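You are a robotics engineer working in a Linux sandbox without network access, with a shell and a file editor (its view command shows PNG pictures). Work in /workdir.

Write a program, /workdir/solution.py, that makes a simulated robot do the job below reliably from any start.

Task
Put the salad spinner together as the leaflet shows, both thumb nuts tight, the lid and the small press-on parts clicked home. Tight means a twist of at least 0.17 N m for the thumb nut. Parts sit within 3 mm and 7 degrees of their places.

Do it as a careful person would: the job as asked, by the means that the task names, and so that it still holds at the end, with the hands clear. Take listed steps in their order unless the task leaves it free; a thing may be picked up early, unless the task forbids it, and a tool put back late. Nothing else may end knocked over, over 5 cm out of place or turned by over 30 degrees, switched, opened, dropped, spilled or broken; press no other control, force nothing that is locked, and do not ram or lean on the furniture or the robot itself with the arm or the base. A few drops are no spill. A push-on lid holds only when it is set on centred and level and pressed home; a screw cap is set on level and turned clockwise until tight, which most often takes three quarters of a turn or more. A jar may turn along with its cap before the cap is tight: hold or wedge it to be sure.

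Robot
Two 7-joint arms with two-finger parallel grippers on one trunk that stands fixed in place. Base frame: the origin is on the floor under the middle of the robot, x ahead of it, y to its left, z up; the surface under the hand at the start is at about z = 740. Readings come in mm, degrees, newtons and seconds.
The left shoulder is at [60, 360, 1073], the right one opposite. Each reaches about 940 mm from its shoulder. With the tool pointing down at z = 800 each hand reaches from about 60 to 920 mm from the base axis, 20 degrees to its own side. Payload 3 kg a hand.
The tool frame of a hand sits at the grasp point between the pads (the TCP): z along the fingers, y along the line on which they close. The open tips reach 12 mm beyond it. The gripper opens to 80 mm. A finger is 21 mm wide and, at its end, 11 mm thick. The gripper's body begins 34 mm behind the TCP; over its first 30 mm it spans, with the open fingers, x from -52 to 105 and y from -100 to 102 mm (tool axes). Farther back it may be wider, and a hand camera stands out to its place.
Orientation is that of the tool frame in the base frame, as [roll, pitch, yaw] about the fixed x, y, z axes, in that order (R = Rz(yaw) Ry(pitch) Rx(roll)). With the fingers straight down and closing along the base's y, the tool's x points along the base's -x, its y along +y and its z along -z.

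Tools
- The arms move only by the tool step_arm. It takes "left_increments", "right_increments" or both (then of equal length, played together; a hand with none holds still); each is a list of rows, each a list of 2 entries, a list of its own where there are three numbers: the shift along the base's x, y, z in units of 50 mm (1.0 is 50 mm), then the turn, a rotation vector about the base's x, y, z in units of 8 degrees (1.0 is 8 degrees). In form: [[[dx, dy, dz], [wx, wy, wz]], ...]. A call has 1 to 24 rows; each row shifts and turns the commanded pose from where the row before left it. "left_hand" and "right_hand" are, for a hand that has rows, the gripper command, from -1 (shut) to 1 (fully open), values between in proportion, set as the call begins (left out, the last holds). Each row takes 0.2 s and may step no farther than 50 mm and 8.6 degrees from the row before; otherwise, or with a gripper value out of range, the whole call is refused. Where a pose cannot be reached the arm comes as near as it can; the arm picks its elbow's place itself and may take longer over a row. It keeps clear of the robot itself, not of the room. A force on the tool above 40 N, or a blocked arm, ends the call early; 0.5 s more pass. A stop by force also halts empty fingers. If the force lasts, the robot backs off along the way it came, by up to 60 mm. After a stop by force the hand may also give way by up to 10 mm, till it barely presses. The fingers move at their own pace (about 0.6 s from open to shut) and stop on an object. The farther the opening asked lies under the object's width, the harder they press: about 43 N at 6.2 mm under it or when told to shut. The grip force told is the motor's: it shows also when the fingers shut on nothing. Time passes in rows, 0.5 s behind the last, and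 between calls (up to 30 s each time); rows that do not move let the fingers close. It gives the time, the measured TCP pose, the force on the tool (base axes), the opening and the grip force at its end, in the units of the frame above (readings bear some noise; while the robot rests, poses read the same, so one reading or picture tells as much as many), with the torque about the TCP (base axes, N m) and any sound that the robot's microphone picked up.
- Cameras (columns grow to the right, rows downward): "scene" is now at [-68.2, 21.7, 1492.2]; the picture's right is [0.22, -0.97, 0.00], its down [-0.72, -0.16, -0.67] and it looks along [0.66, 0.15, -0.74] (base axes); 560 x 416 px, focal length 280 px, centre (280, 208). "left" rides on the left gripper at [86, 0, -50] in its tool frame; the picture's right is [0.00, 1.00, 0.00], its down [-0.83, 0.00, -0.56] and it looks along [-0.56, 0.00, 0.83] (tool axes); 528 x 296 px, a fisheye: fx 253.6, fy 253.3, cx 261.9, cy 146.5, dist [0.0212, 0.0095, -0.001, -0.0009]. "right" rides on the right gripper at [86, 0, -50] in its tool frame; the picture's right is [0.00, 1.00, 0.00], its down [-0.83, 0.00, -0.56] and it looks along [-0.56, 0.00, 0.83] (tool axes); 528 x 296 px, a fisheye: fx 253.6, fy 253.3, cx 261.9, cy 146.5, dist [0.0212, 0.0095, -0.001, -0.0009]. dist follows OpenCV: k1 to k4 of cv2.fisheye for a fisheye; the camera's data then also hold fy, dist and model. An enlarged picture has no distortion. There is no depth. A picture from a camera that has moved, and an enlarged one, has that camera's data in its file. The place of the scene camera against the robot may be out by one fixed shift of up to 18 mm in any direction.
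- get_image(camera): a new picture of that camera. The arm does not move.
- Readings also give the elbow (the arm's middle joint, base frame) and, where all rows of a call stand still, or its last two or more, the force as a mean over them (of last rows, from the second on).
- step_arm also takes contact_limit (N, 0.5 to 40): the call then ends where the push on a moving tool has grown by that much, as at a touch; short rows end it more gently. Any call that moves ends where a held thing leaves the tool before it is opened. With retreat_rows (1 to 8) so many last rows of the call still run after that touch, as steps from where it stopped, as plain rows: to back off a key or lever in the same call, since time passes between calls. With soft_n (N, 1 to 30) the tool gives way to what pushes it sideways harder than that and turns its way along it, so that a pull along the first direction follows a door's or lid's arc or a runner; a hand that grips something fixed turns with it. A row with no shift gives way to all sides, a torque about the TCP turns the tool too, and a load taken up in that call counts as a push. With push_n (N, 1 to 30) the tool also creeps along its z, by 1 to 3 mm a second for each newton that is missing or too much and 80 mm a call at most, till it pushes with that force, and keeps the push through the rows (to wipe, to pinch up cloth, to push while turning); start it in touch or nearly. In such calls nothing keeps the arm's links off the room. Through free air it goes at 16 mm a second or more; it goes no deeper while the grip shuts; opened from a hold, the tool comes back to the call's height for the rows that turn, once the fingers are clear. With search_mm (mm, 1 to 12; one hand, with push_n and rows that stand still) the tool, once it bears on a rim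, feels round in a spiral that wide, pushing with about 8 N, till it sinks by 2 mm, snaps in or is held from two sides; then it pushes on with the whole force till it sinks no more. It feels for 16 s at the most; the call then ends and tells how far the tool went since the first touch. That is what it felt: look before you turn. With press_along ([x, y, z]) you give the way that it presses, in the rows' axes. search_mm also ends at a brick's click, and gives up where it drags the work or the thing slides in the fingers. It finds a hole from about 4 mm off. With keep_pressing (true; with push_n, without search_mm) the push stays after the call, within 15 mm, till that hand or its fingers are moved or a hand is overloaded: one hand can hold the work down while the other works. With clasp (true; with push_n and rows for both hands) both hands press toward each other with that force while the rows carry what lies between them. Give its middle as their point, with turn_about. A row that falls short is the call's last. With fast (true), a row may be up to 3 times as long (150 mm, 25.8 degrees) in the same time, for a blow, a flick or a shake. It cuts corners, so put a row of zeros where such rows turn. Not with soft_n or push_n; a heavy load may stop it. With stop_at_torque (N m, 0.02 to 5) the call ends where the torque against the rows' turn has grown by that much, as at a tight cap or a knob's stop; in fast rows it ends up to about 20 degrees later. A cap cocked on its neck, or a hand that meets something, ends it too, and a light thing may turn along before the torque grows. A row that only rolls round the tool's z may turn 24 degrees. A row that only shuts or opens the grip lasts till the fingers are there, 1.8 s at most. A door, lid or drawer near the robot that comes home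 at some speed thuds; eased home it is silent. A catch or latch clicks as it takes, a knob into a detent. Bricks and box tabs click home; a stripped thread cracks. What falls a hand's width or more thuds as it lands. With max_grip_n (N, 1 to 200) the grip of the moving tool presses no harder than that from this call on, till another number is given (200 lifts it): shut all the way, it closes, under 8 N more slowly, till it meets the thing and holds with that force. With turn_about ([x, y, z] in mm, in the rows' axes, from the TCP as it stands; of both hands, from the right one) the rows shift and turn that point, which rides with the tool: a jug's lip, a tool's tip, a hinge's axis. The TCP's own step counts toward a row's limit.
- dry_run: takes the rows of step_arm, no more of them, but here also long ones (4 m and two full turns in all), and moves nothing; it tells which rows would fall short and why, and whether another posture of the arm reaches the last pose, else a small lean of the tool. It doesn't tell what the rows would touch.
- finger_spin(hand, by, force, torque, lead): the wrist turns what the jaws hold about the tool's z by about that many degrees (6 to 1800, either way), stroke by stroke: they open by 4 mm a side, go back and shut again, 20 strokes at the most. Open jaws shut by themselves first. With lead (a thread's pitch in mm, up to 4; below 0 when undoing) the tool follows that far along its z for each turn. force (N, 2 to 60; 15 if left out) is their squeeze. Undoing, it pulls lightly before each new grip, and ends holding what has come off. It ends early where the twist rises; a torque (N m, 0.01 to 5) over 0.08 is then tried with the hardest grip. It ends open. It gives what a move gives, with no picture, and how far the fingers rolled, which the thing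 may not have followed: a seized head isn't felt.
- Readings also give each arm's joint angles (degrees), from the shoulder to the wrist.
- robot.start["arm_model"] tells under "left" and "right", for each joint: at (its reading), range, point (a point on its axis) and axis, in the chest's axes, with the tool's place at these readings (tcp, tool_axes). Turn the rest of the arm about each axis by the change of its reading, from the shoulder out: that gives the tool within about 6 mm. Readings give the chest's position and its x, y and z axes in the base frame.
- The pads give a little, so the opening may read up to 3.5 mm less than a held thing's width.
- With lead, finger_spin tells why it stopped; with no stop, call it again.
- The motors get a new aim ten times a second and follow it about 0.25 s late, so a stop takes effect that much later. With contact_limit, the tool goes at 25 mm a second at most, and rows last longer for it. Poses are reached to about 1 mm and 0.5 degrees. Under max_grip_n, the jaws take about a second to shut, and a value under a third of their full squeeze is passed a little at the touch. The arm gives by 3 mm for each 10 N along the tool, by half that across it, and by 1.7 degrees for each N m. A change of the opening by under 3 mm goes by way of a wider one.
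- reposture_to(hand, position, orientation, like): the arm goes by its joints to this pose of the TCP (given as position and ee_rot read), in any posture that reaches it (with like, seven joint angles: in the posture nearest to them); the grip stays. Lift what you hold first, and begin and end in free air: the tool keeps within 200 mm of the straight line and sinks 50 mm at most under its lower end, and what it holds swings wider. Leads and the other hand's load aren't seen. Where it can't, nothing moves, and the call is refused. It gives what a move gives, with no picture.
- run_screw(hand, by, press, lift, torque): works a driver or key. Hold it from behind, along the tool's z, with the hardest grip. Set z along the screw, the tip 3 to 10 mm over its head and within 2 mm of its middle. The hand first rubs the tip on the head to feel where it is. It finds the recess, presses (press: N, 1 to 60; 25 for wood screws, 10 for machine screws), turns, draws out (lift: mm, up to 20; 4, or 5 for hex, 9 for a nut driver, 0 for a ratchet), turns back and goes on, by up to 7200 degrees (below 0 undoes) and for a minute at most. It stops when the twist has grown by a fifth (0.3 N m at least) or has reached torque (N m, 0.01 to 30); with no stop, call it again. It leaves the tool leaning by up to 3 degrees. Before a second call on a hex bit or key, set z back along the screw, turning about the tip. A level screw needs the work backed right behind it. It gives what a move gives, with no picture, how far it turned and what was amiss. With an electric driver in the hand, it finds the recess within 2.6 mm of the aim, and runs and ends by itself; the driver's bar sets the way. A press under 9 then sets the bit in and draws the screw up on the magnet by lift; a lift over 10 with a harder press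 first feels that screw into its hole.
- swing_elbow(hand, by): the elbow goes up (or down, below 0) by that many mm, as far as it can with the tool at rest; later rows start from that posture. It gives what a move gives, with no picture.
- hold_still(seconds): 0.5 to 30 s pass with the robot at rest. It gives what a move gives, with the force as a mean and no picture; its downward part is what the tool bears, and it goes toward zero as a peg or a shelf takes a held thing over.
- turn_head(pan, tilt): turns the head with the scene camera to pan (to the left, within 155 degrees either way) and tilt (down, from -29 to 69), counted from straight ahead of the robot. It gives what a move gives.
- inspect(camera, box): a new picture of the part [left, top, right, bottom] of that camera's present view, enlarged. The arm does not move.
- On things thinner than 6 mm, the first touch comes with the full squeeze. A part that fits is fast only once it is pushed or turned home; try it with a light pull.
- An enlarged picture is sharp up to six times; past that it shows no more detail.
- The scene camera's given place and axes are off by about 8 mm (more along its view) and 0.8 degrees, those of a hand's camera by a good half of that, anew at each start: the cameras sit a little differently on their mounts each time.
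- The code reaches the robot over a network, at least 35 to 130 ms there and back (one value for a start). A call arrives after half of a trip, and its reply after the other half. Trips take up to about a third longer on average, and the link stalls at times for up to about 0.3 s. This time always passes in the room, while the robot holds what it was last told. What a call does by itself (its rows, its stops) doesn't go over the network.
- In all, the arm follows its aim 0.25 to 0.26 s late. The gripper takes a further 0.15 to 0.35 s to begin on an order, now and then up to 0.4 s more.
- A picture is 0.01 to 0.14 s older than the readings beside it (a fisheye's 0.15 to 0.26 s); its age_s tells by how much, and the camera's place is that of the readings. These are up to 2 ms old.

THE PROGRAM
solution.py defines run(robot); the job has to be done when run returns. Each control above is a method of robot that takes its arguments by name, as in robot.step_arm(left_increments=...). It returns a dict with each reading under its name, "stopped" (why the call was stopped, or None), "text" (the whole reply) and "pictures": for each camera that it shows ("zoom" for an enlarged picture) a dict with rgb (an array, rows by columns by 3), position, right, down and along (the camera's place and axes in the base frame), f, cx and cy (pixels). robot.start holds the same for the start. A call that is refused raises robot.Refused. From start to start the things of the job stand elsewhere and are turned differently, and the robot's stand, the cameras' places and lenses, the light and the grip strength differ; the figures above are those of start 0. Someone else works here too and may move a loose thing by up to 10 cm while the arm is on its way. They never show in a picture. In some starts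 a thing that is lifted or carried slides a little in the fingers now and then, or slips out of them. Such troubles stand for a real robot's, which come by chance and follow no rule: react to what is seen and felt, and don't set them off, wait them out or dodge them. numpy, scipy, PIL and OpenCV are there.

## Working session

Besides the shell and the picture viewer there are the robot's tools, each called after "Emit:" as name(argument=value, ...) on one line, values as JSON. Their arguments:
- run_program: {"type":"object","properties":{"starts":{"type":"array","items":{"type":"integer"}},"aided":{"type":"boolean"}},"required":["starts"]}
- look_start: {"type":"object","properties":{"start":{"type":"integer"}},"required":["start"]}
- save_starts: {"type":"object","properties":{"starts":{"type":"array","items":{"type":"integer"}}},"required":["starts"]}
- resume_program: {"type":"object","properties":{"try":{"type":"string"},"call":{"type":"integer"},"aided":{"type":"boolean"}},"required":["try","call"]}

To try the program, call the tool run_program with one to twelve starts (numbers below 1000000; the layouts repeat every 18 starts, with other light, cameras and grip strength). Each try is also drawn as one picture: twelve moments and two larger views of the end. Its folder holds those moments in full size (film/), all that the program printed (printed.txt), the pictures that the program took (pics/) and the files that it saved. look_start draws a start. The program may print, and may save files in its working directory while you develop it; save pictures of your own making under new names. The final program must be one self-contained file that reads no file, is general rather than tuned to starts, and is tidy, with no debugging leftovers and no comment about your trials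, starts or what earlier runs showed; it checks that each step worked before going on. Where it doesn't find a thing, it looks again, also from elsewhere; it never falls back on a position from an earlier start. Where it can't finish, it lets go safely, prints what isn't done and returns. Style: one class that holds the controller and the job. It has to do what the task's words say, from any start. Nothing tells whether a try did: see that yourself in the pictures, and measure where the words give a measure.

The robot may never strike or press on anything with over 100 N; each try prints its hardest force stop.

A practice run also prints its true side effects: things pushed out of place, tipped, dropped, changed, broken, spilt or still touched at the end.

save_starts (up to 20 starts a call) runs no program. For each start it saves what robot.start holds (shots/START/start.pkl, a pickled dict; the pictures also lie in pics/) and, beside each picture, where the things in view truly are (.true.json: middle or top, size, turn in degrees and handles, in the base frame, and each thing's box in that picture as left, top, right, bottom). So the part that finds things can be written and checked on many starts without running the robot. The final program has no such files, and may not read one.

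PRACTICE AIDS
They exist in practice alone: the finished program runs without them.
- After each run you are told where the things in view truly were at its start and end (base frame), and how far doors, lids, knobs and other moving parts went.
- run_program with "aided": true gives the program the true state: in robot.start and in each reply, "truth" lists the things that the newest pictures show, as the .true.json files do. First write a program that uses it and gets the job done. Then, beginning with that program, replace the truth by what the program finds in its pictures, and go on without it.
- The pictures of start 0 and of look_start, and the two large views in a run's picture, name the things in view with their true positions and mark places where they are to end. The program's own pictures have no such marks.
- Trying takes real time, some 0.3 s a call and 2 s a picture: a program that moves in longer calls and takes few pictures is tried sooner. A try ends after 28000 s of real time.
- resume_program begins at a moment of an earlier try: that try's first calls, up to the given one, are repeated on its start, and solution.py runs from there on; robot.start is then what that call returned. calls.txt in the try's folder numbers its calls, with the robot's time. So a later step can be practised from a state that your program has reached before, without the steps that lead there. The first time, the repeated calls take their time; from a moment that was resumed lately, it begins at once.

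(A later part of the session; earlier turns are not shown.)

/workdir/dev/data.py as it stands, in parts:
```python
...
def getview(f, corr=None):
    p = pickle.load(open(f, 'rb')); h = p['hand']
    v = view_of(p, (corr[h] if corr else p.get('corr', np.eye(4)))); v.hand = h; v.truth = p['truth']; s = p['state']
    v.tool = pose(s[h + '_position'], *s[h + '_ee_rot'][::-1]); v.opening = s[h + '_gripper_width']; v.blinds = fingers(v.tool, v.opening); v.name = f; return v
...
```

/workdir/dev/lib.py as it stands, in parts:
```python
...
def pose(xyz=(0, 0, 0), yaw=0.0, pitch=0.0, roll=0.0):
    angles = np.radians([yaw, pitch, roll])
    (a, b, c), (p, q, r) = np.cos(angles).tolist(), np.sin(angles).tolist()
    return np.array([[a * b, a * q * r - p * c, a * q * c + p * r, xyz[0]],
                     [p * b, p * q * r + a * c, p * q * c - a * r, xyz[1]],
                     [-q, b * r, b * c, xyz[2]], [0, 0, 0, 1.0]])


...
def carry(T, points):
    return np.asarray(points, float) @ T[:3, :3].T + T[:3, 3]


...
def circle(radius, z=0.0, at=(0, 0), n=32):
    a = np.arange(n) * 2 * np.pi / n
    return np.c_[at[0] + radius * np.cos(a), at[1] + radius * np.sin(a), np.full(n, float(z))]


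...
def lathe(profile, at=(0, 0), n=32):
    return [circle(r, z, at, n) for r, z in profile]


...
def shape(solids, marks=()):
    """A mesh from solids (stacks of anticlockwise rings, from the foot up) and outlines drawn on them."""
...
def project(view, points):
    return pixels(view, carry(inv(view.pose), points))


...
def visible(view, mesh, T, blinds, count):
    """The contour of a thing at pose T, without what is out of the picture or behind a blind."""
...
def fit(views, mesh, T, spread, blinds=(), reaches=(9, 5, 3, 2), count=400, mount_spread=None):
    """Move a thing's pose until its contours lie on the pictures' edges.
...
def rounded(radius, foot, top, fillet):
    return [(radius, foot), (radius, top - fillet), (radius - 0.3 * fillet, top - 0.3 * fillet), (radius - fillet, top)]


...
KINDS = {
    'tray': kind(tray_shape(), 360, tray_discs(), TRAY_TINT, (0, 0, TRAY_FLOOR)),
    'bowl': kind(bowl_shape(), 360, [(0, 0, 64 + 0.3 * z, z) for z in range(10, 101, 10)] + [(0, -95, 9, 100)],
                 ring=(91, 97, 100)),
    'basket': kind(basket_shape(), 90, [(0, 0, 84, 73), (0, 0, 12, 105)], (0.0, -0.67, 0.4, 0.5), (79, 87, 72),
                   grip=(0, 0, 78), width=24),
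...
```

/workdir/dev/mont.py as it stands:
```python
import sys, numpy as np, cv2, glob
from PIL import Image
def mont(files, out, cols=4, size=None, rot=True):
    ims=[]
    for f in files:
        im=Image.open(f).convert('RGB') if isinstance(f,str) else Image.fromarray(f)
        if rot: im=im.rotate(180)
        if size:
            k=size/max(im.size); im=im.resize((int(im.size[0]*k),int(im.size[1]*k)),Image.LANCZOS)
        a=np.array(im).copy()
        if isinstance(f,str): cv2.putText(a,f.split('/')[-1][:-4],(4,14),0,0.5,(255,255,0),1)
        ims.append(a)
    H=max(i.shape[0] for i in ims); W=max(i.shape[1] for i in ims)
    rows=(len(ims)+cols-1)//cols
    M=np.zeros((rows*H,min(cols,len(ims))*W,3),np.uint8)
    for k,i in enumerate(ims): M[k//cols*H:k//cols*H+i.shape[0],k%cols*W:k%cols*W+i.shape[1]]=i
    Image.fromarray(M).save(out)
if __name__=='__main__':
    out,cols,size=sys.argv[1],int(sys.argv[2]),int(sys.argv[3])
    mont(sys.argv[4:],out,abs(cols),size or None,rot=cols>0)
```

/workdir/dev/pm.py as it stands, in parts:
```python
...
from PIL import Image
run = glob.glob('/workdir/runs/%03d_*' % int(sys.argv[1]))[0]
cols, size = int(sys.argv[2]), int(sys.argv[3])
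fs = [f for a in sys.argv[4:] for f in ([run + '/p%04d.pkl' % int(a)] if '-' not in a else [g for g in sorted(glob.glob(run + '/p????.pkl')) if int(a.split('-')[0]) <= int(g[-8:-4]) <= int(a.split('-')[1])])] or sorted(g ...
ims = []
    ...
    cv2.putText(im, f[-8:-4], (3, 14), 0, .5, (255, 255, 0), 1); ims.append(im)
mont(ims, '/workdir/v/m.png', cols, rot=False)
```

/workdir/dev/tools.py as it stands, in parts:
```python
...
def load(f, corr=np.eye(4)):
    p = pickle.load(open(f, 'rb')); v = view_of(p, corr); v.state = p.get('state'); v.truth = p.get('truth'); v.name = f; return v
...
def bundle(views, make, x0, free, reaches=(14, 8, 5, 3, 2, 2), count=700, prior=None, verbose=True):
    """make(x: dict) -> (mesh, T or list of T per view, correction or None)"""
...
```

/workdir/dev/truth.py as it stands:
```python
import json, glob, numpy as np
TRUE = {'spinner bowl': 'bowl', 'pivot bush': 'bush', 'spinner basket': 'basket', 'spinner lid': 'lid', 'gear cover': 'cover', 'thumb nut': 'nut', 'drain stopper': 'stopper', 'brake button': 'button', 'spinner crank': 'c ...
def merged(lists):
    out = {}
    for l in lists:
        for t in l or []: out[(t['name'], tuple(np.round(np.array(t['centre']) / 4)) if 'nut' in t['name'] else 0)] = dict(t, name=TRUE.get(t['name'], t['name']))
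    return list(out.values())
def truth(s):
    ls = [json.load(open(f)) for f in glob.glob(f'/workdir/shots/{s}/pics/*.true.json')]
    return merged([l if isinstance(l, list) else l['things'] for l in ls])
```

Emit:
resume_program(try="028_start0", call=347, aided=true)

```text
start 0: the program ran to its end; ended at 772 s after 152 calls; force stops 0; side effects: spinner grip is still touched; picture: runs/036_start0/film.png
truly, at the start (base frame, mm): spinner bowl middle [566.0, 288.0, 790.0], turned 83.0 degrees; pivot bush middle [653.0, -65.0, 752.0], turned -131.0 degrees; spinner basket middle [757.0, 531.0, 792.0], turned -91.0 degrees; small gear middle [623.0, -221.0, 745.0], turned -13.0 degrees; idler gear middle [601.0, 114.0, 745.0], turned 67.0 degrees; large gear middle [660.0, 6.0, 768.0], turned -90.0 degrees; gear cover middle [745.0, -64.0, 758.0], turned -90.0 degrees; spinner crank middle [523.0, -245.0, 753.0], turned 53.0 degrees; spinner lid middle [541.0, 525.0, 778.0], turned 3.0 degrees; thumb nut middle [725.0, 136.0, 747.0], turned -64.0 degrees; thumb nut middle [483.0, 96.0, 747.0], turned 175.0 degrees; brake button middle [821.0, -114.0, 751.0], turned 180.0 degrees; drain stopper middle [478.0, 144.0, 751.0], turned 56.0 degrees; axle cap middle [455.0, -128.0, 746.0], turned 134.0 degrees; spinner grip middle [846.0, 8.0, 750.0], turned 94.0 degrees; gear tray middle [645.0, -64.0, 749.0], turned -90.0 degrees
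truly, at the end (base frame, mm): spinner bowl middle [563.0, 277.0, 790.0], turned 84.0 degrees; spinner basket middle [560.0, 278.0, 802.0], turned -96.0 degrees; large gear middle [565.0, 335.0, 869.0], turned -2.0 degrees; gear cover middle [570.0, 292.0, 859.0], turned 85.0 degrees; spinner crank middle [549.0, 336.0, 891.0], turned 177.0 degrees; spinner lid middle [560.0, 278.0, 866.0], turned 85.0 degrees; thumb nut middle [555.0, 226.0, 868.0], turned -19.0 degrees; thumb nut middle [483.0, 96.0, 747.0], turned 175.0 degrees; brake button middle [691.0, -59.0, 755.0], turned 85.0 degrees; drain stopper middle [622.0, 236.0, 847.0], turned 166.0 degrees; axle cap middle [565.0, 336.0, 902.0], turned 130.0 degrees; spinner grip middle [401.0, 517.0, 1072.0], turned -140.0 degrees; red napkin middle [616.0, -596.0, 762.0]
button FAILED the button is no longer where it was 377 clicked False [670.7 -58.6 750.3  -1.3  74.   -0. ] [([691.0, -59.0, 755.0], [744.0, 767.0], 85.0, 0)]
stopper ok 402 clicked True [622.7 235.2 836.5 102.    0.    0. ] [([622.0, 235.0, 847.0], [836.0, 858.0], 163.0, 0)]
crank ok 422 clicked False [570.  336.2 877.7 174.4   0.    0. ] [([554.0, 337.0, 891.0], [876.0, 905.0], 174.0, 3)]
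cap FAILED the cap does not sit at home 464 clicked True [570.2 336.6 896.4  -8.1   0.2   0.3] [([570.0, 336.0, 902.0], [895.0, 908.0], 128.0, 0)]
grip FAILED something is in the way of the left hand 497 clicked True [0. 0. 0. 0. 0. 0.] [([765.0, 116.0, 831.0], [813.0, 848.0], 119.0, 11)]
```

```bash
cd /workdir && cut -c1-230 runs/036_start0/log.txt | grep -v "settle<" | sed -e 's/<insert//' -e 's/<fetch//' -e 's/<bring//' | sed -E 's/ M \[[^]]*\]//' | cut -c1-175
```

```text
#351 488s l  travel<park<take_turn [554.5, 228.6, 945.7] [-179.5, 0.4, -143.5] F [1.3, -0.4, -0.3] w 28.4 
#352 492s l  travel<park<take_turn [400.8, 519.1, 1079.2] [179.6, 0.0, 120.0] F [0.2, 0.1, -0.6] w 28.4 
#353 496s r  travel [823.1, -114.8, 949.8] [179.9, -8.0, -29.9] F [0.0, 0.3, 0.3] w 29.9 
#354 498s r  travel [818.5, -112.7, 806.3] [-180.0, -8.0, -30.1] F [-0.3, 0.2, -0.4] w 29.9 
#355 498s r inspect picture<examine [818.5, -112.7, 806.3] [-180.0, -8.0, -30.1] F [-0.3, 0.2, -0.4] w 29.9 
#355 498s    locate button [ 821.7 -113.8  740.    -0.2    0.     0. ] moved [  -9.8    3.    -6.3  100.9  -13.5 -133.9] score 0.59 292
#357 503s r  sink<grasp [822.4, -112.7, 771.8] [-180.0, -8.0, -30.1] F [-0.1, 0.5, 0.3] w 29.9 
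#359 504s r  sink<grasp [822.6, -113.8, 767.9] [-180.0, -8.0, -30.1] F [-0.7, -0.4, -0.2] w 29.9 
#360 506s r  squeeze<close_on<grasp<inser [822.6, -113.8, 767.8] [-180.0, -8.0, -30.2] F [0.2, -0.3, 0.0] w 17.8 
#361 507s r  travel<put_down [821.6, -114.1, 797.2] [-180.0, -8.0, -30.1] F [0.1, 1.2, 0.0] w 17.8 
#362 511s r  travel<put_down [691.1, -58.7, 965.9] [-179.8, -8.0, -124.2] F [-0.3, 0.4, -0.2] w 17.8 
#363 513s r  travel<put_down [690.3, -61.1, 805.5] [-180.0, -8.0, -124.7] F [0.4, -0.7, -0.5] w 17.8 
#364 514s r  travel<put_down [689.6, -59.5, 796.5] [-180.0, -8.0, -124.7] F [-0.3, 0.0, 0.3] w 17.7 
#365 515s r  sink<put_down [688.7, -60.5, 777.0] [-180.0, -8.0, -124.7] F [0.1, 0.1, -0.1] w 17.7 
#366 516s r  sink<put_down [689.8, -59.8, 772.0] [-180.0, -8.0, -124.7] F [0.8, 0.6, 0.3] w 17.7 {'stopped': 'stopped in row 4 (right hand): the force on the tool changed by a
#367 517s r  squeeze<let_go<put_down<inse [689.8, -59.8, 771.9] [-180.0, -8.0, -124.7] F [-0.2, 0.1, 0.3] w 31.9 
#368 519s r  travel<park<take_turn [689.8, -60.1, 802.1] [-179.9, -8.0, -124.7] F [-0.5, 1.0, -0.6] w 31.9 
#369 523s r  travel<park<take_turn [401.3, -519.9, 1080.6] [179.9, -0.1, -119.6] F [0.3, -0.4, 0.1] w 31.9 
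#370 529s l  travel [689.4, -58.9, 949.9] [179.7, 0.2, 0.2] F [-0.3, -0.6, -0.1] w 30.3 
#371 531s l  travel [687.5, -62.0, 809.0] [-179.8, -0.1, -0.3] F [-0.9, -0.8, 0.0] w 30.3 
#372 531s l inspect picture<examine [687.5, -62.0, 809.0] [-179.8, -0.1, -0.3] F [-0.9, -0.8, 0.0] w 30.3 
#372 531s    locate button [670.7 -58.6 750.3  -1.3  74.   -0. ] moved [ -29.7    4.2    0.    -0.     0.  -166.3] score 0.47 294
#373 533s l  travel<park<take_turn [688.9, -60.3, 839.2] [-179.8, -0.1, -0.3] F [0.0, -0.3, -0.3] w 30.3 
#374 539s l  travel<park<take_turn [401.2, 521.2, 1081.4] [-180.0, 0.1, 120.0] F [-0.2, 0.4, -0.3] w 30.3 
#375 543s r  travel [690.5, -56.8, 948.7] [179.7, 16.2, -0.8] F [0.2, 0.0, 0.7] w 29.6 
#376 545s r  travel [695.4, -62.8, 800.0] [180.0, 16.0, -1.5] F [-0.5, -0.1, 0.6] w 29.6 
#377 545s r inspect picture<examine [695.4, -62.8, 800.0] [180.0, 16.0, -1.5] F [-0.5, -0.1, 0.6] w 29.6 
#377 545s    locate button [690.3 -59.3 744.   -0.6   0.    0. ] moved [  -1.7    2.3   -6.3  101.   -13.8 -134.2] score 0.35 311
#377 545s SAVED button
#378 547s r  travel<park<take_turn [696.2, -61.8, 831.7] [179.9, 16.0, -1.5] F [0.9, 0.1, 0.9] w 29.6 
#379 553s r  travel<park<take_turn [400.9, -519.1, 1080.1] [-179.6, -0.4, -120.3] F [0.1, -0.3, -0.4] w 29.6 
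#380 556s l  travel [475.7, 142.0, 946.5] [179.8, -0.3, -124.0] F [0.1, -0.6, 0.5] w 34.6 
#381 557s l  travel [479.1, 143.9, 933.6] [-179.8, 0.1, -123.6] F [-0.2, -0.3, -0.2] w 34.6 
#382 563s l  travel [478.3, 143.6, 803.1] [-179.8, 0.1, -124.1] F [0.2, 0.3, -0.1] w 34.6 
#383 563s l inspect picture<examine [478.3, 143.6, 803.1] [-179.8, 0.1, -124.1] F [0.2, 0.3, -0.1] w 34.6 
#383 563s    locate nut 1 [476.5 145.2 750.8 -42.6  90.    0. ] moved [ -8.3   3.    0.   -0.   -0.  152.4] score 0.34 345
#383 563s    locate cap [486.1 135.2 750.  135.8  90.    0. ] moved [  1.8  -7.1   0.    0.    0.  -29.2] score 0.26 400
#383 563s    locate stopper [478.  143.9 740.    0.4   0.    0. ] moved [  -9.2    2.4   -5.9   83.2  -10.7 -144. ] score 0.83 279
#385 569s l  sink<grasp [478.1, 144.3, 769.5] [-180.0, -0.2, -120.1] F [0.1, 0.5, -0.2] w 34.6 
#386 570s l  sink<grasp [478.3, 143.4, 764.3] [179.7, 0.2, -119.5] F [0.4, 0.4, 0.0] w 34.6 
#387 571s l  squeeze<close_on<grasp<inser [478.3, 143.4, 764.3] [179.7, 0.2, -119.5] F [-0.1, -0.7, -0.4] w 22.3 
#388 573s l  travel [477.2, 142.8, 793.1] [179.6, 0.2, -119.5] F [0.5, -0.1, 0.4] w 22.3 
#389 578s l  travel [566.6, 199.1, 964.3] [179.8, 0.1, 81.5] F [-0.1, 0.0, 0.3] w 22.3 
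#390 581s l  travel [621.5, 234.5, 963.8] [-179.9, 0.3, -19.4] F [-0.2, -0.6, -0.1] w 22.3 
#391 582s l  travel [621.0, 233.7, 948.5] [179.7, 0.1, -20.3] F [-0.2, -0.5, 0.0] w 22.3 
#392 585s l  travel [622.0, 234.2, 882.1] [179.7, 0.2, -19.9] F [-0.4, 0.2, -0.6] w 22.3 
#393 585s l inspect picture [622.0, 234.2, 882.1] [179.7, 0.2, -19.9] F [-0.4, 0.2, -0.6] w 22.3 
#393 585s    locate stopper [620.9 234.6 857.9 100.   -0.3  -0.5] moved [-0.7  0.7  0.1  0.4 -0.4 -0. ] score 0.85 219
#393 585s    locate lid [562.1 278.4 828.   82.    0.    0. ] moved [-0.  -1.2  0.   0.   0.   2. ] score 0.82 191
#394 587s l  sink [623.6, 234.4, 871.9] [179.2, 0.3, -18.0] F [-0.8, -0.7, -0.6] w 22.3 
#395 588s l  sink [624.2, 233.0, 868.1] [179.2, 0.4, -18.0] F [-1.7, 0.0, 0.4] w 22.3 {'stopped': 'stopped in row 4 (left hand): the force on the tool changed by as much'}
#396 590s l  squeeze<let_go [624.3, 233.0, 868.1] [179.2, 0.4, -17.5] F [0.3, 0.5, 0.2] w 30.2 
#397 591s l  press [623.3, 234.0, 898.4] [179.2, 0.4, -17.5] F [-0.1, -0.6, -1.3] w 30.2 
#398 592s l  squeeze<press [623.1, 233.8, 898.6] [179.2, 0.4, -17.5] F [-0.3, 0.9, 0.5] w 0.0 
#399 593s l  press [622.7, 234.6, 883.1] [179.9, 0.2, -17.6] F [-0.8, 0.9, 0.4] w 0.0 
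#400 595s l  sink<press [623.1, 234.4, 870.1] [179.9, 0.2, -17.5] F [-1.3, 0.5, -0.8] w 0.0 {'stopped': 'stopped in row 8 (left hand): the force on the tool changed by as much
#401 597s l  check [622.8, 235.1, 915.2] [179.9, 0.2, -17.5] F [0.2, -0.3, 0.4] w 0.0 
#402 597s l inspect picture<check [622.8, 235.1, 915.2] [179.9, 0.2, -17.5] F [0.2, -0.3, 0.4] w 0.0 
#402 597s    locate stopper [622.7 235.2 835.6 102.   -0.7  -0.5] moved [ 0.1  0.6 -0.9  0.8 -0.4  0.1] score 0.98 150
#402 597s SAVED stopper
#403 599s l  travel [621.9, 235.5, 944.7] [179.9, 0.2, -17.5] F [-0.7, 0.3, -0.2] w 0.0 
#404 602s l  travel [514.4, -257.3, 947.6] [-179.7, -0.2, 53.0] F [-0.2, -0.5, -0.5] w 38.1 
#405 604s l  travel [515.5, -256.4, 803.9] [179.8, 0.1, 52.7] F [-0.9, 0.3, -0.7] w 38.1 
#406 604s l inspect picture<examine [515.5, -256.4, 803.9] [179.8, 0.1, 52.7] F [-0.9, 0.3, -0.7] w 38.1 
#406 604s    locate crank [ 514.1 -257.6  740.    53.4    0.     0. ] moved [   0.5   -0.2    0.    -0.    -0.  -126.6] score 0.83 318
#408 608s l  sink<grasp [514.3, -259.3, 761.0] [-179.9, -0.1, 53.5] F [0.5, 0.1, 0.2] w 38.1 
#410 610s l  sink<grasp [513.9, -257.6, 754.3] [-179.9, -0.1, 53.5] F [-0.1, 0.4, -0.9] w 38.1 
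#411 612s l  squeeze<close_on<grasp<inser [513.8, -257.6, 755.1] [179.8, 0.2, 53.5] F [0.2, 0.1, 0.5] w 27.2 
#412 613s l  travel [513.5, -258.2, 785.8] [179.8, 0.2, 53.5] F [0.8, -0.4, 0.2] w 27.2 
#413 618s l  travel [568.5, 336.9, 954.2] [179.8, 0.0, 174.3] F [-0.4, -0.4, 0.4] w 27.2 
#414 618s l  travel [570.3, 336.4, 939.6] [179.8, 0.0, 174.2] F [0.0, 0.5, 0.3] w 27.2 
#415 620s l  travel [571.3, 335.3, 930.4] [179.6, 0.4, 174.1] F [-0.2, 0.0, 0.5] w 27.2 
#416 620s l inspect picture [571.3, 335.3, 930.4] [179.6, 0.4, 174.1] F [-0.2, 0.0, 0.5] w 27.2 
#416 620s    locate crank [572.2 335.3 916.  174.3   0.4  -0.3] moved [ 1.  -0.3  0.7  0.1 -0.2  0.3] score 0.74 275
#416 620s    locate lid [562.1 278.4 828.   82.5   0.    0. ] moved [ 0.  -0.   0.   0.   0.   0.5] score 0.90 134
#416 620s    locate large gear [569.9 336.  845.5  72.6   0.    0. ] moved [  0.   0.   0.   0.   0. -12.] score 0.00 0
#417 621s l  sink [570.4, 335.2, 920.7] [-179.8, 0.1, 174.1] F [-1.3, 0.2, 0.3] w 27.2 
#419 625s l  sink [569.8, 335.8, 892.3] [-179.9, 0.1, 174.2] F [-0.3, -0.3, 0.2] w 27.2 {'stopped': 'stopped in row 12 (left hand): the force on the tool changed by as muc'}
#420 626s l  squeeze<let_go [569.8, 335.8, 892.3] [-179.9, 0.1, 174.2] F [-0.8, 0.0, -0.7] w 35.2 
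#421 628s l  check [569.1, 336.7, 936.3] [-179.9, 0.1, 174.2] F [-0.1, -0.4, -0.3] w 35.2 
#422 628s l inspect picture<check [569.1, 336.7, 936.3] [-179.9, 0.1, 174.2] F [-0.1, -0.4, -0.3] w 35.2 
#422 628s    locate crank [570.  336.2 878.8 174.4   1.8  -0.1] moved [ 0.1  0.2  1.1 -0.1 -1.8 -0.1] score 0.81 309
#422 628s SAVED crank
#423 634s l  travel [457.3, -127.7, 950.3] [-179.8, 0.0, -1.2] F [-0.1, -0.2, -0.2] w 30.2 
#424 636s l  travel [454.4, -129.5, 795.8] [179.6, -0.1, -0.5] F [-0.8, 0.5, 0.1] w 30.2 
#425 636s l inspect picture<examine [454.4, -129.5, 795.8] [179.6, -0.1, -0.5] F [-0.8, 0.5, 0.1] w 30.2 
#425 636s    locate nut 1 [ 457.4 -128.9  740.    -0.9    0.     0. ] moved [  -4.4    0.9  -10.8  119.5  -16.7 -119.8] score 0.28 334
#425 636s    locate cap [ 453.4 -128.3  750.    -3.2   90.     0. ] moved [  -7.9    1.4    0.     0.    -0.  -168.2] score 0.44 303
#426 642s l  travel [453.6, -127.3, 825.3] [179.6, -0.1, -0.5] F [-0.3, 1.0, 0.2] w 30.2 
#427 647s l  travel [466.5, -131.4, 950.4] [180.0, -35.6, 130.8] F [0.3, 0.3, 0.1] w 30.2 
#428 649s l  travel [470.4, -130.4, 950.1] [-179.9, -48.2, 176.7] F [-0.1, 0.5, 0.3] w 30.2 
#429 651s l  travel [472.3, -130.3, 801.6] [-179.8, -48.1, 176.6] F [0.0, 0.3, 0.1] w 30.2 
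#430 651s l inspect picture<examine [472.3, -130.3, 801.6] [-179.8, -48.1, 176.6] F [0.0, 0.3, 0.1] w 30.2 
#430 651s    locate nut 1 [ 457.5 -128.3  740.     0.6    0.     0. ] moved [  -9.1    2.1  -10.8  119.1  -15.  -118.9] score 0.35 324
#430 651s    locate cap [ 456.8 -127.9  740.    -0.6    0.     0. ] moved [  -9.3    2.4  -10.   119.4  -16.3 -119.6] score 0.58 282
#431 654s l  travel [472.1, -128.7, 832.1] [-179.8, -48.0, 176.6] F [-0.5, -0.2, -0.4] w 30.2 
#432 660s l  travel [459.3, -128.5, 950.3] [-180.0, -10.5, 38.6] F [-0.6, -0.2, 0.1] w 30.2 
#433 662s l  travel [455.0, -128.0, 950.7] [-179.9, 0.1, -0.9] F [0.0, -1.1, 0.5] w 30.2 
#434 664s l  travel [457.8, -128.4, 795.0] [179.8, 0.1, -0.1] F [0.4, 0.0, 0.4] w 30.2 
#435 664s l inspect picture<examine [457.8, -128.4, 795.0] [179.8, 0.1, -0.1] F [0.4, 0.0, 0.4] w 30.2 
#435 664s    locate nut 1 [ 457.3 -128.8  740.    -2.     0.     0. ] moved [  -6.3    0.8  -10.8  119.8  -17.9 -120.4] score 0.33 335
#435 664s    locate cap [ 454.8 -129.   740.     4.3    0.     0. ] moved [  -8.3    0.6  -10.   118.   -11.  -116.8] score 0.50 300
#437 669s l  sink<grasp [454.3, -129.7, 760.8] [-180.0, -0.1, 4.2] F [0.6, -0.4, -0.2] w 30.2 
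#439 671s l  sink<grasp [454.8, -129.2, 755.1] [180.0, -0.1, 4.2] F [0.1, 0.2, -0.7] w 30.2 
#440 672s l  squeeze<close_on<grasp<inser [454.9, -129.2, 754.9] [180.0, -0.1, 4.2] F [-0.2, -0.8, -0.1] w 18.5 
#441 673s l  travel [454.5, -128.8, 785.1] [180.0, -0.1, 4.2] F [-0.6, -0.2, -1.1] w 18.5 
#442 677s l  travel [571.7, 335.5, 955.8] [-180.0, 0.2, -7.1] F [0.4, -0.9, 0.1] w 18.5 
#443 678s l  travel [568.8, 336.3, 940.6] [179.8, -0.5, -8.0] F [-0.1, 0.0, 0.2] w 18.5 
#444 679s l  travel [569.3, 334.9, 930.0] [-179.9, 0.1, -8.0] F [-0.5, -0.2, 0.2] w 18.5 
#445 679s l inspect picture [569.3, 334.9, 930.0] [-179.9, 0.1, -8.0] F [-0.5, -0.2, 0.2] w 18.5 
#445 679s    locate cap [570.4 334.5 915.9  -7.9   1.6   0.2] moved [ 1.2 -0.7  0.8  0.3  1.4 -0. ] score 0.59 183
#445 679s    locate lid [562.  278.3 828.   82.2   0.    0. ] moved [-0.1 -0.2  0.   0.   0.  -0.2] score 0.79 187
#446 681s l  sink [569.1, 335.7, 920.4] [179.8, -1.4, -7.7] F [-0.3, 0.5, 0.0] w 18.5 
#457 690s l  sink [568.7, 336.2, 910.0] [179.9, -1.5, -7.7] F [0.6, -0.2, 1.6] w 18.5 {'stopped': 'stopped in row 6 (left hand): the force on the tool changed by as much'}
#458 692s l  squeeze<let_go [568.6, 336.2, 909.9] [179.9, -1.5, -7.7] F [-0.7, 0.0, -0.3] w 26.5 
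#459 693s l  press [567.0, 338.2, 940.3] [179.9, -1.6, -7.7] F [-0.1, 1.0, 0.3] w 26.5 
#460 694s l  squeeze<press [566.9, 338.2, 940.4] [179.9, -1.6, -7.7] F [0.0, 0.0, -0.6] w 0.0 
#461 695s l  press [570.9, 335.1, 931.3] [-179.8, 0.0, -7.6] F [0.2, -0.1, 0.2] w 0.0 
#462 697s l  sink<press [570.4, 335.1, 920.5] [-179.8, 0.0, -7.6] F [-0.1, 0.6, 1.1] w 0.0 {'stopped': 'stopped in row 8 (left hand): the force on the tool changed by as much'
#463 699s l  check [570.7, 334.8, 964.8] [179.7, -0.1, -7.6] F [-0.3, -0.2, 0.2] w 0.0 
#464 699s l inspect picture<check [570.7, 334.8, 964.8] [179.7, -0.1, -7.6] F [-0.3, -0.2, 0.2] w 0.0 
#464 699s    locate cap [570.2 336.6 896.4  -8.1   0.2   0.3] moved [ 0.4  0.8  2.5  0.3  0.1 -0.3] score 0.64 297
#464 699s SAVED cap
#465 704s l  travel [844.6, 7.0, 955.0] [-179.8, -39.9, 3.7] F [0.1, 0.2, -0.1] w 40.3 
#466 706s l  travel [845.8, 9.6, 796.1] [-179.8, -40.0, 4.2] F [-0.3, 0.1, 0.3] w 40.3 
#467 708s l  travel [846.6, 8.5, 794.3] [-179.9, -40.0, 3.8] F [0.2, 0.1, 0.0] w 40.3 
#468 708s l inspect picture<examine [846.6, 8.5, 794.3] [-179.9, -40.0, 3.8] F [0.2, 0.1, 0.0] w 40.3 
#468 708s    locate grip [830.9   7.3 751.    4.2  90.    0. ] moved [ -29.6    3.2    0.     0.    -0.  -160.8] score 0.74 337
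#469 710s l  travel [846.5, 8.8, 825.0] [-179.9, -40.0, 3.8] F [-0.6, 0.7, -0.5] w 40.3 
#470 712s l  travel [850.4, 8.7, 954.6] [179.4, -48.2, 4.6] F [0.7, -0.1, 0.9] w 31.8 
#471 714s l  travel [850.3, 9.2, 798.2] [-179.8, -47.9, 4.1] F [0.9, -0.1, 0.0] w 31.8 
#472 714s l inspect picture<examine [850.3, 9.2, 798.2] [-179.8, -47.9, 4.1] F [0.9, -0.1, 0.0] w 31.8 
#472 714s    locate grip [830.7   7.1 751.    4.2  90.    0. ] moved [ -29.7    2.5    0.    -0.    -0.  -160.8] score 0.78 339
#473 716s l  sink<grasp [851.5, 8.3, 763.3] [-179.8, -47.9, 4.1] F [0.8, -0.1, -0.8] w 31.8 
#477 720s l  sink<grasp [849.6, 8.8, 759.2] [-179.8, -48.4, 3.6] F [-0.3, 0.3, 0.2] w 31.8 
#478 721s l  squeeze<close_on<grasp<inser [849.7, 8.8, 759.1] [-179.8, -48.4, 3.6] F [0.0, 0.3, -0.1] w 20.7 
#479 722s l  travel<put_down [849.1, 9.6, 789.3] [-179.7, -48.3, 3.5] F [0.7, 0.0, -0.4] w 20.7 
#480 726s l  travel<put_down [769.6, 144.0, 967.9] [179.9, -47.9, 73.2] F [0.1, -0.2, 0.7] w 20.7 
#481 727s l  travel<put_down [773.4, 144.5, 917.3] [179.7, -48.0, 72.9] F [-0.3, 0.7, -1.0] w 20.7 
#482 732s l  travel<put_down [772.2, 144.8, 780.6] [179.8, -48.0, 72.8] F [0.4, 0.5, 0.3] w 20.7 
#483 734s l  sink<put_down [771.6, 144.7, 765.9] [-179.4, -47.8, 72.3] F [1.1, 0.6, 0.5] w 20.7 
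#484 736s l  sink<put_down [771.5, 144.5, 759.1] [-180.0, -48.0, 72.7] F [-0.2, 0.5, 0.1] w 20.7 {'stopped': 'stopped in row 5 (left hand): the force on the tool changed by as
#485 737s l  squeeze<let_go<put_down<inse [771.5, 144.5, 759.0] [-180.0, -48.0, 72.7] F [0.5, 0.2, 0.1] w 34.7 
#486 738s l  travel [771.0, 143.2, 788.7] [-180.0, -48.0, 72.7] F [-0.1, -1.0, 0.0] w 34.7 
#487 742s l  travel [771.6, 145.4, 954.3] [-179.6, 29.8, 72.9] F [0.8, -0.3, -0.2] w 31.9 
#488 743s l  travel [770.1, 144.2, 905.6] [179.9, 30.4, 72.7] F [0.4, -0.3, 0.4] w 31.9 
#489 748s l  travel [771.9, 145.8, 798.4] [-179.7, 29.9, 72.9] F [0.6, -0.1, 0.2] w 31.9 
#490 748s l inspect picture<examine [771.9, 145.8, 798.4] [-179.7, 29.9, 72.9] F [0.6, -0.1, 0.2] w 31.9 
#490 748s    locate grip [766.3 126.5 751.   72.2  90.    0. ] moved [-18.2  -9.6   0.    0.    0.  -92.8] score 0.56 309
#491 751s l  sink<grasp [773.0, 145.5, 762.7] [179.8, 29.6, 72.1] F [0.9, -0.2, 0.0] w 31.9 
#492 752s l  sink<grasp [772.5, 146.2, 757.7] [179.6, 30.1, 72.0] F [0.3, -0.3, 0.6] w 31.9 
#493 753s l  squeeze<close_on<grasp<inser [772.6, 145.9, 758.2] [179.9, 30.2, 72.2] F [-1.3, -0.7, -0.5] w 20.9 
#494 754s l  travel<put_down [772.3, 146.2, 787.2] [179.9, 30.2, 72.2] F [-0.5, -0.3, -0.5] w 20.9 
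#495 760s l  travel<put_down [760.0, 122.7, 967.5] [179.9, -47.9, 11.7] F [0.7, 0.1, -0.6] w 20.9 
#496 761s l  travel<put_down [757.2, 123.9, 918.1] [179.9, -48.2, 11.8] F [-0.4, 0.6, 0.4] w 20.9 
#497 766s l  travel<put_down [759.7, 114.9, 838.7] [179.0, -48.7, 12.1] F [-0.1, -0.3, 0.2] w 20.9 {'stopped': 'stopped in row 11 (left hand): the arm was blocked (forearm on 
#498 767s l  travel<park [760.1, 114.9, 868.6] [178.9, -48.7, 12.2] F [0.1, 0.7, -0.8] w 20.9 {'hardest press of base, trunk or arm so far': '45 N'}
#499 772s l  travel<park [399.4, 518.7, 1080.5] [-179.8, 0.1, 120.2] F [-0.4, -0.1, -0.4] w 20.9 {'hardest press of base, trunk or arm so far': '45 N'}
```

View /workdir/runs/036_start0/film.png

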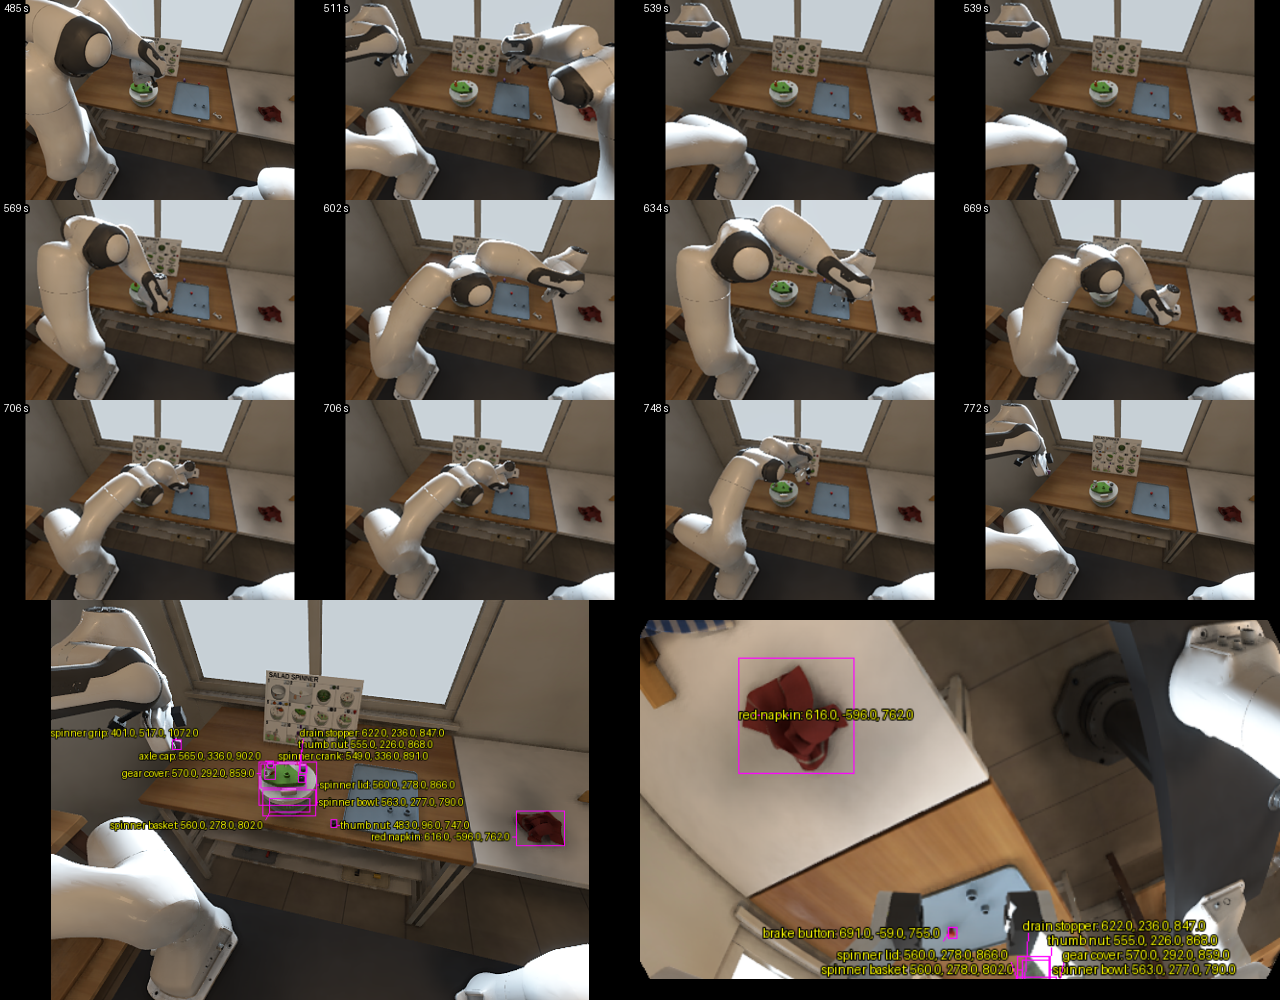

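```bash
cd /workdir && tail -4 runs/036_start0/calls.txt | cut -c1-400; grep "#497" runs/036_start0/log.txt; cd dev; cat tools.py | head -30; cat > ov.py <<'EOF'
"""ov.py RUN size cols id:name[:truth] ... overlay of a mesh (job's fit or truth)"""
import sys, glob, pickle
from data import *
run = glob.glob('/workdir/runs/%03d_*' % int(sys.argv[1]))[0] if sys.argv[1].isdigit() else '/workdir/runs/' + sys.argv[1]
size, cols = int(sys.argv[2]), int(sys.argv[3]); ims = []
for a in sys.argv[4:]:
    n, name, *more = a.split(':')
    f = run + '/p%04d.pkl' % int(n); v = getview(f); p = pickle.load(open(f, 'rb'))
    im = np.ascontiguousarray(v.rgb).copy(); k = 2; im = cv2.resize(im, None, fx=k, fy=k, interpolation=cv2.INTER_CUBIC)
    if name:
        name = name.replace('_', ' ')
        T = pose(*(lambda x: (x[:3], *x[3:]))([float(x) for x in more[0].split(',')])) if more else p['job']['things'][name]
        line = visible(v, KINDS[name].mesh, T, (), 150)
        for u in project(v, carry(T, line.points)): cv2.circle(im, tuple(((u + .5) * k).astype(int)), 1, (0, 255, 0), -1)
    im = cv2.resize(im[::-1, ::-1], (size, size), interpolation=cv2.INTER_AREA); cv2.putText(im, a[:20], (3, 14), 0, .5, (255, 255, 0), 1); ims.append(im)
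mont(ims, '/workdir/v/m.png', cols, rot=False)
EOF
export OMP_NUM_THREADS=1 OPENBLAS_NUM_THREADS=1; python ov.py 36 420 3 355:button:821.7,-113.8,740,0 372:button:690.3,-59.3,744,0 377:button:690.3,-59.3,744,0 425:cap:455,-128.5,740,0 430:cap:455,-128.5,740,0 435:cap:455,-128.5,740,0
```

```text
496 760.6 s step_arm
497 766.1 s step_arm
498 767.3 s step_arm
499 772.3 s step_arm
#497 766s l  travel<put_down<fetch<bring<insert [759.7, 114.9, 838.7] [179.0, -48.7, 12.1] F [-0.1, -0.3, 0.2] M [-0.01, -0.03, 0.03] w 20.9 {'stopped': 'stopped in row 11 (left hand): the arm was blocked (forearm on somethi', 'hardest press of base, trunk or arm so far': '45 N'}
import sys, pickle, glob, os
sys.path[:0] = ['/workdir/src', '/workdir/dev']
from a_geometry import *
from mont import mont
np.set_printoptions(precision=2, suppress=True, linewidth=170)
def load(f, corr=np.eye(4)):
    p = pickle.load(open(f, 'rb')); v = view_of(p, corr); v.state = p.get('state'); v.truth = p.get('truth'); v.name = f; return v
def draw(view, items, k=1):
    im = cv2.resize(view.rgb, None, fx=k, fy=k, interpolation=cv2.INTER_CUBIC)
    for mesh, T in items:
        line = contour(mesh, carry(inv(T), view.pose[:3, 3]), 500)
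        for u in project(view, carry(T, line.points)):
            if abs(u).max() < 5000: cv2.circle(im, tuple(int(round(((c + .5) * k - .5) * 16)) for c in u), 10, (0, 255, 255), -1, cv2.LINE_AA, 4)
    return im
def bundle(views, make, x0, free, reaches=(14, 8, 5, 3, 2, 2), count=700, prior=None, verbose=True):
    """make(x: dict) -> (mesh, T or list of T per view, correction or None)"""
    x = dict(x0)
    def ev(x):
        m, T, C = make(x)
        return m, (T if isinstance(T, list) else [T] * len(views)), [v.given @ C if C is not None else v.pose0 for v in views]
    for v in views: v.pose0 = v.pose.copy()
    for reach in reaches:
        m, Ts, Ps = ev(x); obs = []
        for v, T, P in zip(views, Ts, Ps):
            v.pose = P
            line = contour(m, carry(inv(T), P[:3, 3]), count)
            at, nr = traced(v, T, line); ok = within(v, at)
            d, c = edges_near(v, at, nr, reach)
            obs.append((line.edges[ok], line.share[ok], at[ok] + d[ok, None] * nr[ok], nr[ok], c[ok]))
        def res(x):
```

View /workdir/v/m.png

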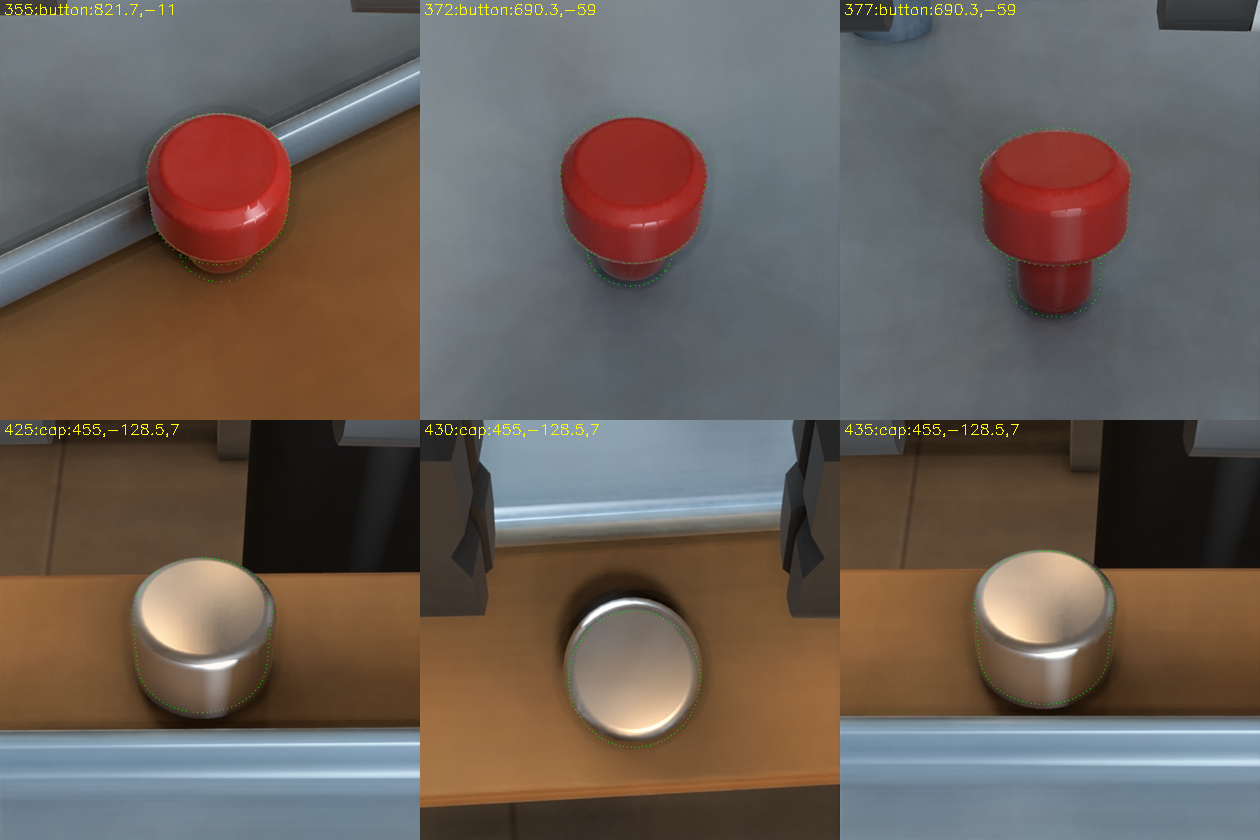

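```bash
cd /workdir/dev && sed -n 30,50p tools.py; cat > t16.py <<'EOF'
from data import *
from tools import bundle
import lib
R = '/workdir/runs/036_start0/p%04d.pkl'
def go(ids, mk, x0, free, places):
    vs = [getview(R % i) for i in ids]
    for k, p in enumerate(places): x0.update({f'x{k}': p[0], f'y{k}': p[1]}); free = free + [f'x{k}', f'y{k}']
    def make(x): return mk(x), [pose((x[f'x{k}'], x[f'y{k}'], p[2])) for k, p in enumerate(places)], None
    x = bundle(vs, make, x0, free, reaches=(10, 6, 4, 3, 2))
    for v, T in zip(vs, make(x)[1]): print(fit([v], mk(x), T, [2, 2, 0, 0, 0, 0]).score, end=' ')
    print(); return x
go([355, 372, 377], lambda x: shape([lathe([(x['s'] - x['f'], 0), (x['s'], x['f']), (x['s'], x['t']), (x['h'], x['t']), (x['h'], x['top'] - x['c']), (x['h'] - x['c'], x['top'])])]),
   dict(s=5.2, f=1.0, t=12.5, h=10, top=23, c=1.8), ['s', 't', 'h', 'top', 'c'], [(821.7, -113.8, 740), (690.3, -59.3, 744), (690.3, -59.3, 744)])
go([425, 430, 435], lambda x: shape([lathe(rounded(x['r'], 0, x['h'], x['f']))]), dict(r=10, h=13, f=2), ['r', 'h', 'f'], [(455, -128.5, 740), (456.8, -127.9, 740), (454.8, -129, 740)])
EOF
export OMP_NUM_THREADS=1 OPENBLAS_NUM_THREADS=1; python t16.py; python - <<'EOF'
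import pickle
p=pickle.load(open('/workdir/runs/036_start0/p0490.pkl','rb')); print(p['rgb'].shape, p['f']); print({k:v for k,v in p['state'].items() if 'joint' in k or 'elbow' in k or 'position' in k or 'rot' in k})
import glob
s=pickle.load(open(glob.glob('/workdir/shots/*/start.pkl')[0],'rb')); print(s['arm_model']['left'])
EOF
```

```text
        def res(x):
            m, Ts, Ps = ev(x); out = []
            for v, T, P, (e, s, t, nr, c) in zip(views, Ts, Ps, obs):
                p = m.points[e[:, 0]] * (1 - s[:, None]) + m.points[e[:, 1]] * s[:, None]
                out.append(np.sum((pixels(v, carry(inv(P) @ T, p)) - t) * nr, 1))
            return np.concatenate(out)
        c = np.concatenate([o[4] for o in obs]); r0 = res(x)
        J = np.stack([(res({**x, k: x[k] + 1e-3}) - r0) / 1e-3 for k in free], 1)
        dx = np.zeros(len(free)); lam = np.array([1 / (prior or {}).get(k, 10.) ** 2 for k in free]); off = np.array([x[k] - x0[k] for k in free])
        for it in range(8):
            r = r0 + J @ dx; w = c / (1 + (r / (0.2 * reach + 0.1)) ** 2) ** 2
            dx = np.linalg.solve(J.T @ (J * w[:, None]) + np.diag(lam), -J.T @ (w * r0) - lam * off)
        for k, d in zip(free, dx): x[k] += d
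    sd = np.sqrt(np.diag(np.linalg.inv(J.T @ (J * w[:, None]) + np.diag(lam))))
    m, Ts, Ps = ev(x)
    for v, P in zip(views, Ps): v.pose = P
    if verbose:
        print('median |r| %.2f inl %.2f' % (np.median(abs(r)), np.mean((abs(r) < 1) * c)), ' '.join(f'{k}={x[k]:.2f}' + (f'(±{s:.1f})' if s > .25 else '') for k, s in zip(free, sd)))
    return x, m, Ts
median |r| 0.32 inl 0.80 s=5.28 t=12.90 h=9.99 top=22.42 c=1.88 x0=821.85 y0=-113.89 x1=690.69 y1=-59.21 x2=691.05 y2=-59.30
(528, 528, 3) 894.5
{'left_position': [771.9, 145.8, 798.4], 'left_ee_rot': [-179.7, 29.9, 72.9], 'left_joint angles': [12.4, 59.3, -2.7, 67.9, 36.8, 62.3, -116.5], 'left_elbow': [365.8, 292.8, 1164.2], 'right_position': [400.9, -518.8, 1079.8], 'right_ee_rot': [-179.6, -0.4, -120.2], 'right_joint angles': [20.8, -41.4, -40.2, 146.6, -27.7, 69.4, -61.1], 'right_elbow': [-70.6, -466.4, 1350.1], 'chest position': [0.0, 0.1, 1072.9], "left joints allow a turn about the tool's z of": [120.0, -240.0], "right joints allow a turn about the tool's z of": [260.0, -180.0]}
{'at': [27.03, -4.42, 7.71, 127.65, 0.72, 56.73, 34.35], 'range': [[-164.0, 164.0], [-99.0, 99.0], [-164.0, 164.0], [6.0, 174.0], [-164.0, 164.0], [-33.0, 179.0], [-209.0, 119.0]], 'point': [[60.0, 360.0, 0.0], [60.0, 360.0, 0.0], [38.3, 371.1, 315.1], [105.9, 324.2, 321.4], [407.8, 116.7, 179.7], [407.8, 116.7, 179.7], [480.5, 67.1, 72.7]], 'axis': [[0.0, 0.0, -1.0], [0.4545, 0.8908, 0.0], [0.0686, -0.035, -0.997], [0.5696, 0.8219, 0.0103], [-0.6904, 0.4715, 0.5486], [0.5639, 0.8258, -0.0002], [0.0001, 0.0001, 1.0]], 'slides': [False, False, False, False, False, False, False], 'tcp': [480.5, 67.1, -27.3], 'tool_axes': [[-1.0, -0.0004, 0.0001], [-0.0004, 1.0, -0.0001], [-0.0001, -0.0001, -1.0]]}Traceback (most recent call last):
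  File "/workdir/dev/t16.py", line 12, in <module>
    go([355, 372, 377], lambda x: shape([lathe([(x['s'] - x['f'], 0), (x['s'], x['f']), (x['s'], x['t']), (x['h'], x['t']), (x['h'], x['top'] - x['c']), (x['h'] - x['c'], x['top'])])]),
    ~~^^^^^^^^^^^^^^^^^^^^^^^^^^^^^^^^^^^^^^^^^^^^^^^^^^^^^^^^^^^^^^^^^^^^^^^^^^^^^^^^^^^^^^^^^^^^^^^^^^^^^^^^^^^^^^^^^^^^^^^^^^^^^^^^^^^^^^^^^^^^^^^^^^^^^^^^^^^^^^^^^^^^^^^^^^^^^^^^^^^
       dict(s=5.2, f=1.0, t=12.5, h=10, top=23, c=1.8), ['s', 't', 'h', 'top', 'c'], [(821.7, -113.8, 740), (690.3, -59.3, 744), (690.3, -59.3, 744)])
       ^^^^^^^^^^^^^^^^^^^^^^^^^^^^^^^^^^^^^^^^^^^^^^^^^^^^^^^^^^^^^^^^^^^^^^^^^^^^^^^^^^^^^^^^^^^^^^^^^^^^^^^^^^^^^^^^^^^^^^^^^^^^^^^^^^^^^^^^^^^^^^^
  File "/workdir/dev/t16.py", line 10, in go
    for v, T in zip(vs, make(x)[1]): print(fit([v], mk(x), T, [2, 2, 0, 0, 0, 0]).score, end=' ')
                        ~~~~^^^
  File "/workdir/dev/t16.py", line 8, in make
    def make(x): return mk(x), [pose((x[f'x{k}'], x[f'y{k}'], p[2])) for k, p in enumerate(places)], None
                        ~~^^^
  File "/workdir/dev/t16.py", line 12, in <lambda>
    go([355, 372, 377], lambda x: shape([lathe([(x['s'] - x['f'], 0), (x['s'], x['f']), (x['s'], x['t']), (x['h'], x['t']), (x['h'], x['top'] - x['c']), (x['h'] - x['c'], x['top'])])]),
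                                                 ~^^^^^
TypeError: tuple indices must be integers or slices, not str
```

```bash
cd /workdir/dev && sed -i 's/x = bundle(vs, make, x0, free, reaches=(10, 6, 4, 3, 2))/x = bundle(vs, make, x0, free, reaches=(10, 6, 4, 3, 2))[0]/' t16.py && export OMP_NUM_THREADS=1 OPENBLAS_NUM_THREADS=1; python t16.py; ls ../runs/036_start0/film; python ov.py 36 420 3 464:cap:570.2,336.3,894.5,0 445:cap:570.4,334.5,915.9,0 422:crank:570,336.2,877.7,174.4 472:grip:830.7,7.1,751,4.2,90 490:grip:766.3,126.5,751,72.2,90 416:crank:572.2,335.3,916,174.3
```

```text
median |r| 0.32 inl 0.80 s=5.28 t=12.90 h=9.99 top=22.42 c=1.88 x0=821.85 y0=-113.89 x1=690.69 y1=-59.21 x2=691.05 y2=-59.30
0.813325502182691 0.7953843388776894 0.7462749049165159 
median |r| 0.50 inl 0.58 r=10.06 h=13.04 f=0.48 x0=456.01 y0=-128.57 x1=456.71 y1=-128.16 x2=455.80 y2=-128.58
0.585640756349736 0.5615776207488586 0.6132589501016422 
00_485s.png
01_511s.png
02_539s.png
03_539s.png
04_569s.png
05_602s.png
06_634s.png
07_669s.png
08_706s.png
09_706s.png
10_748s.png
11_772s.png
```

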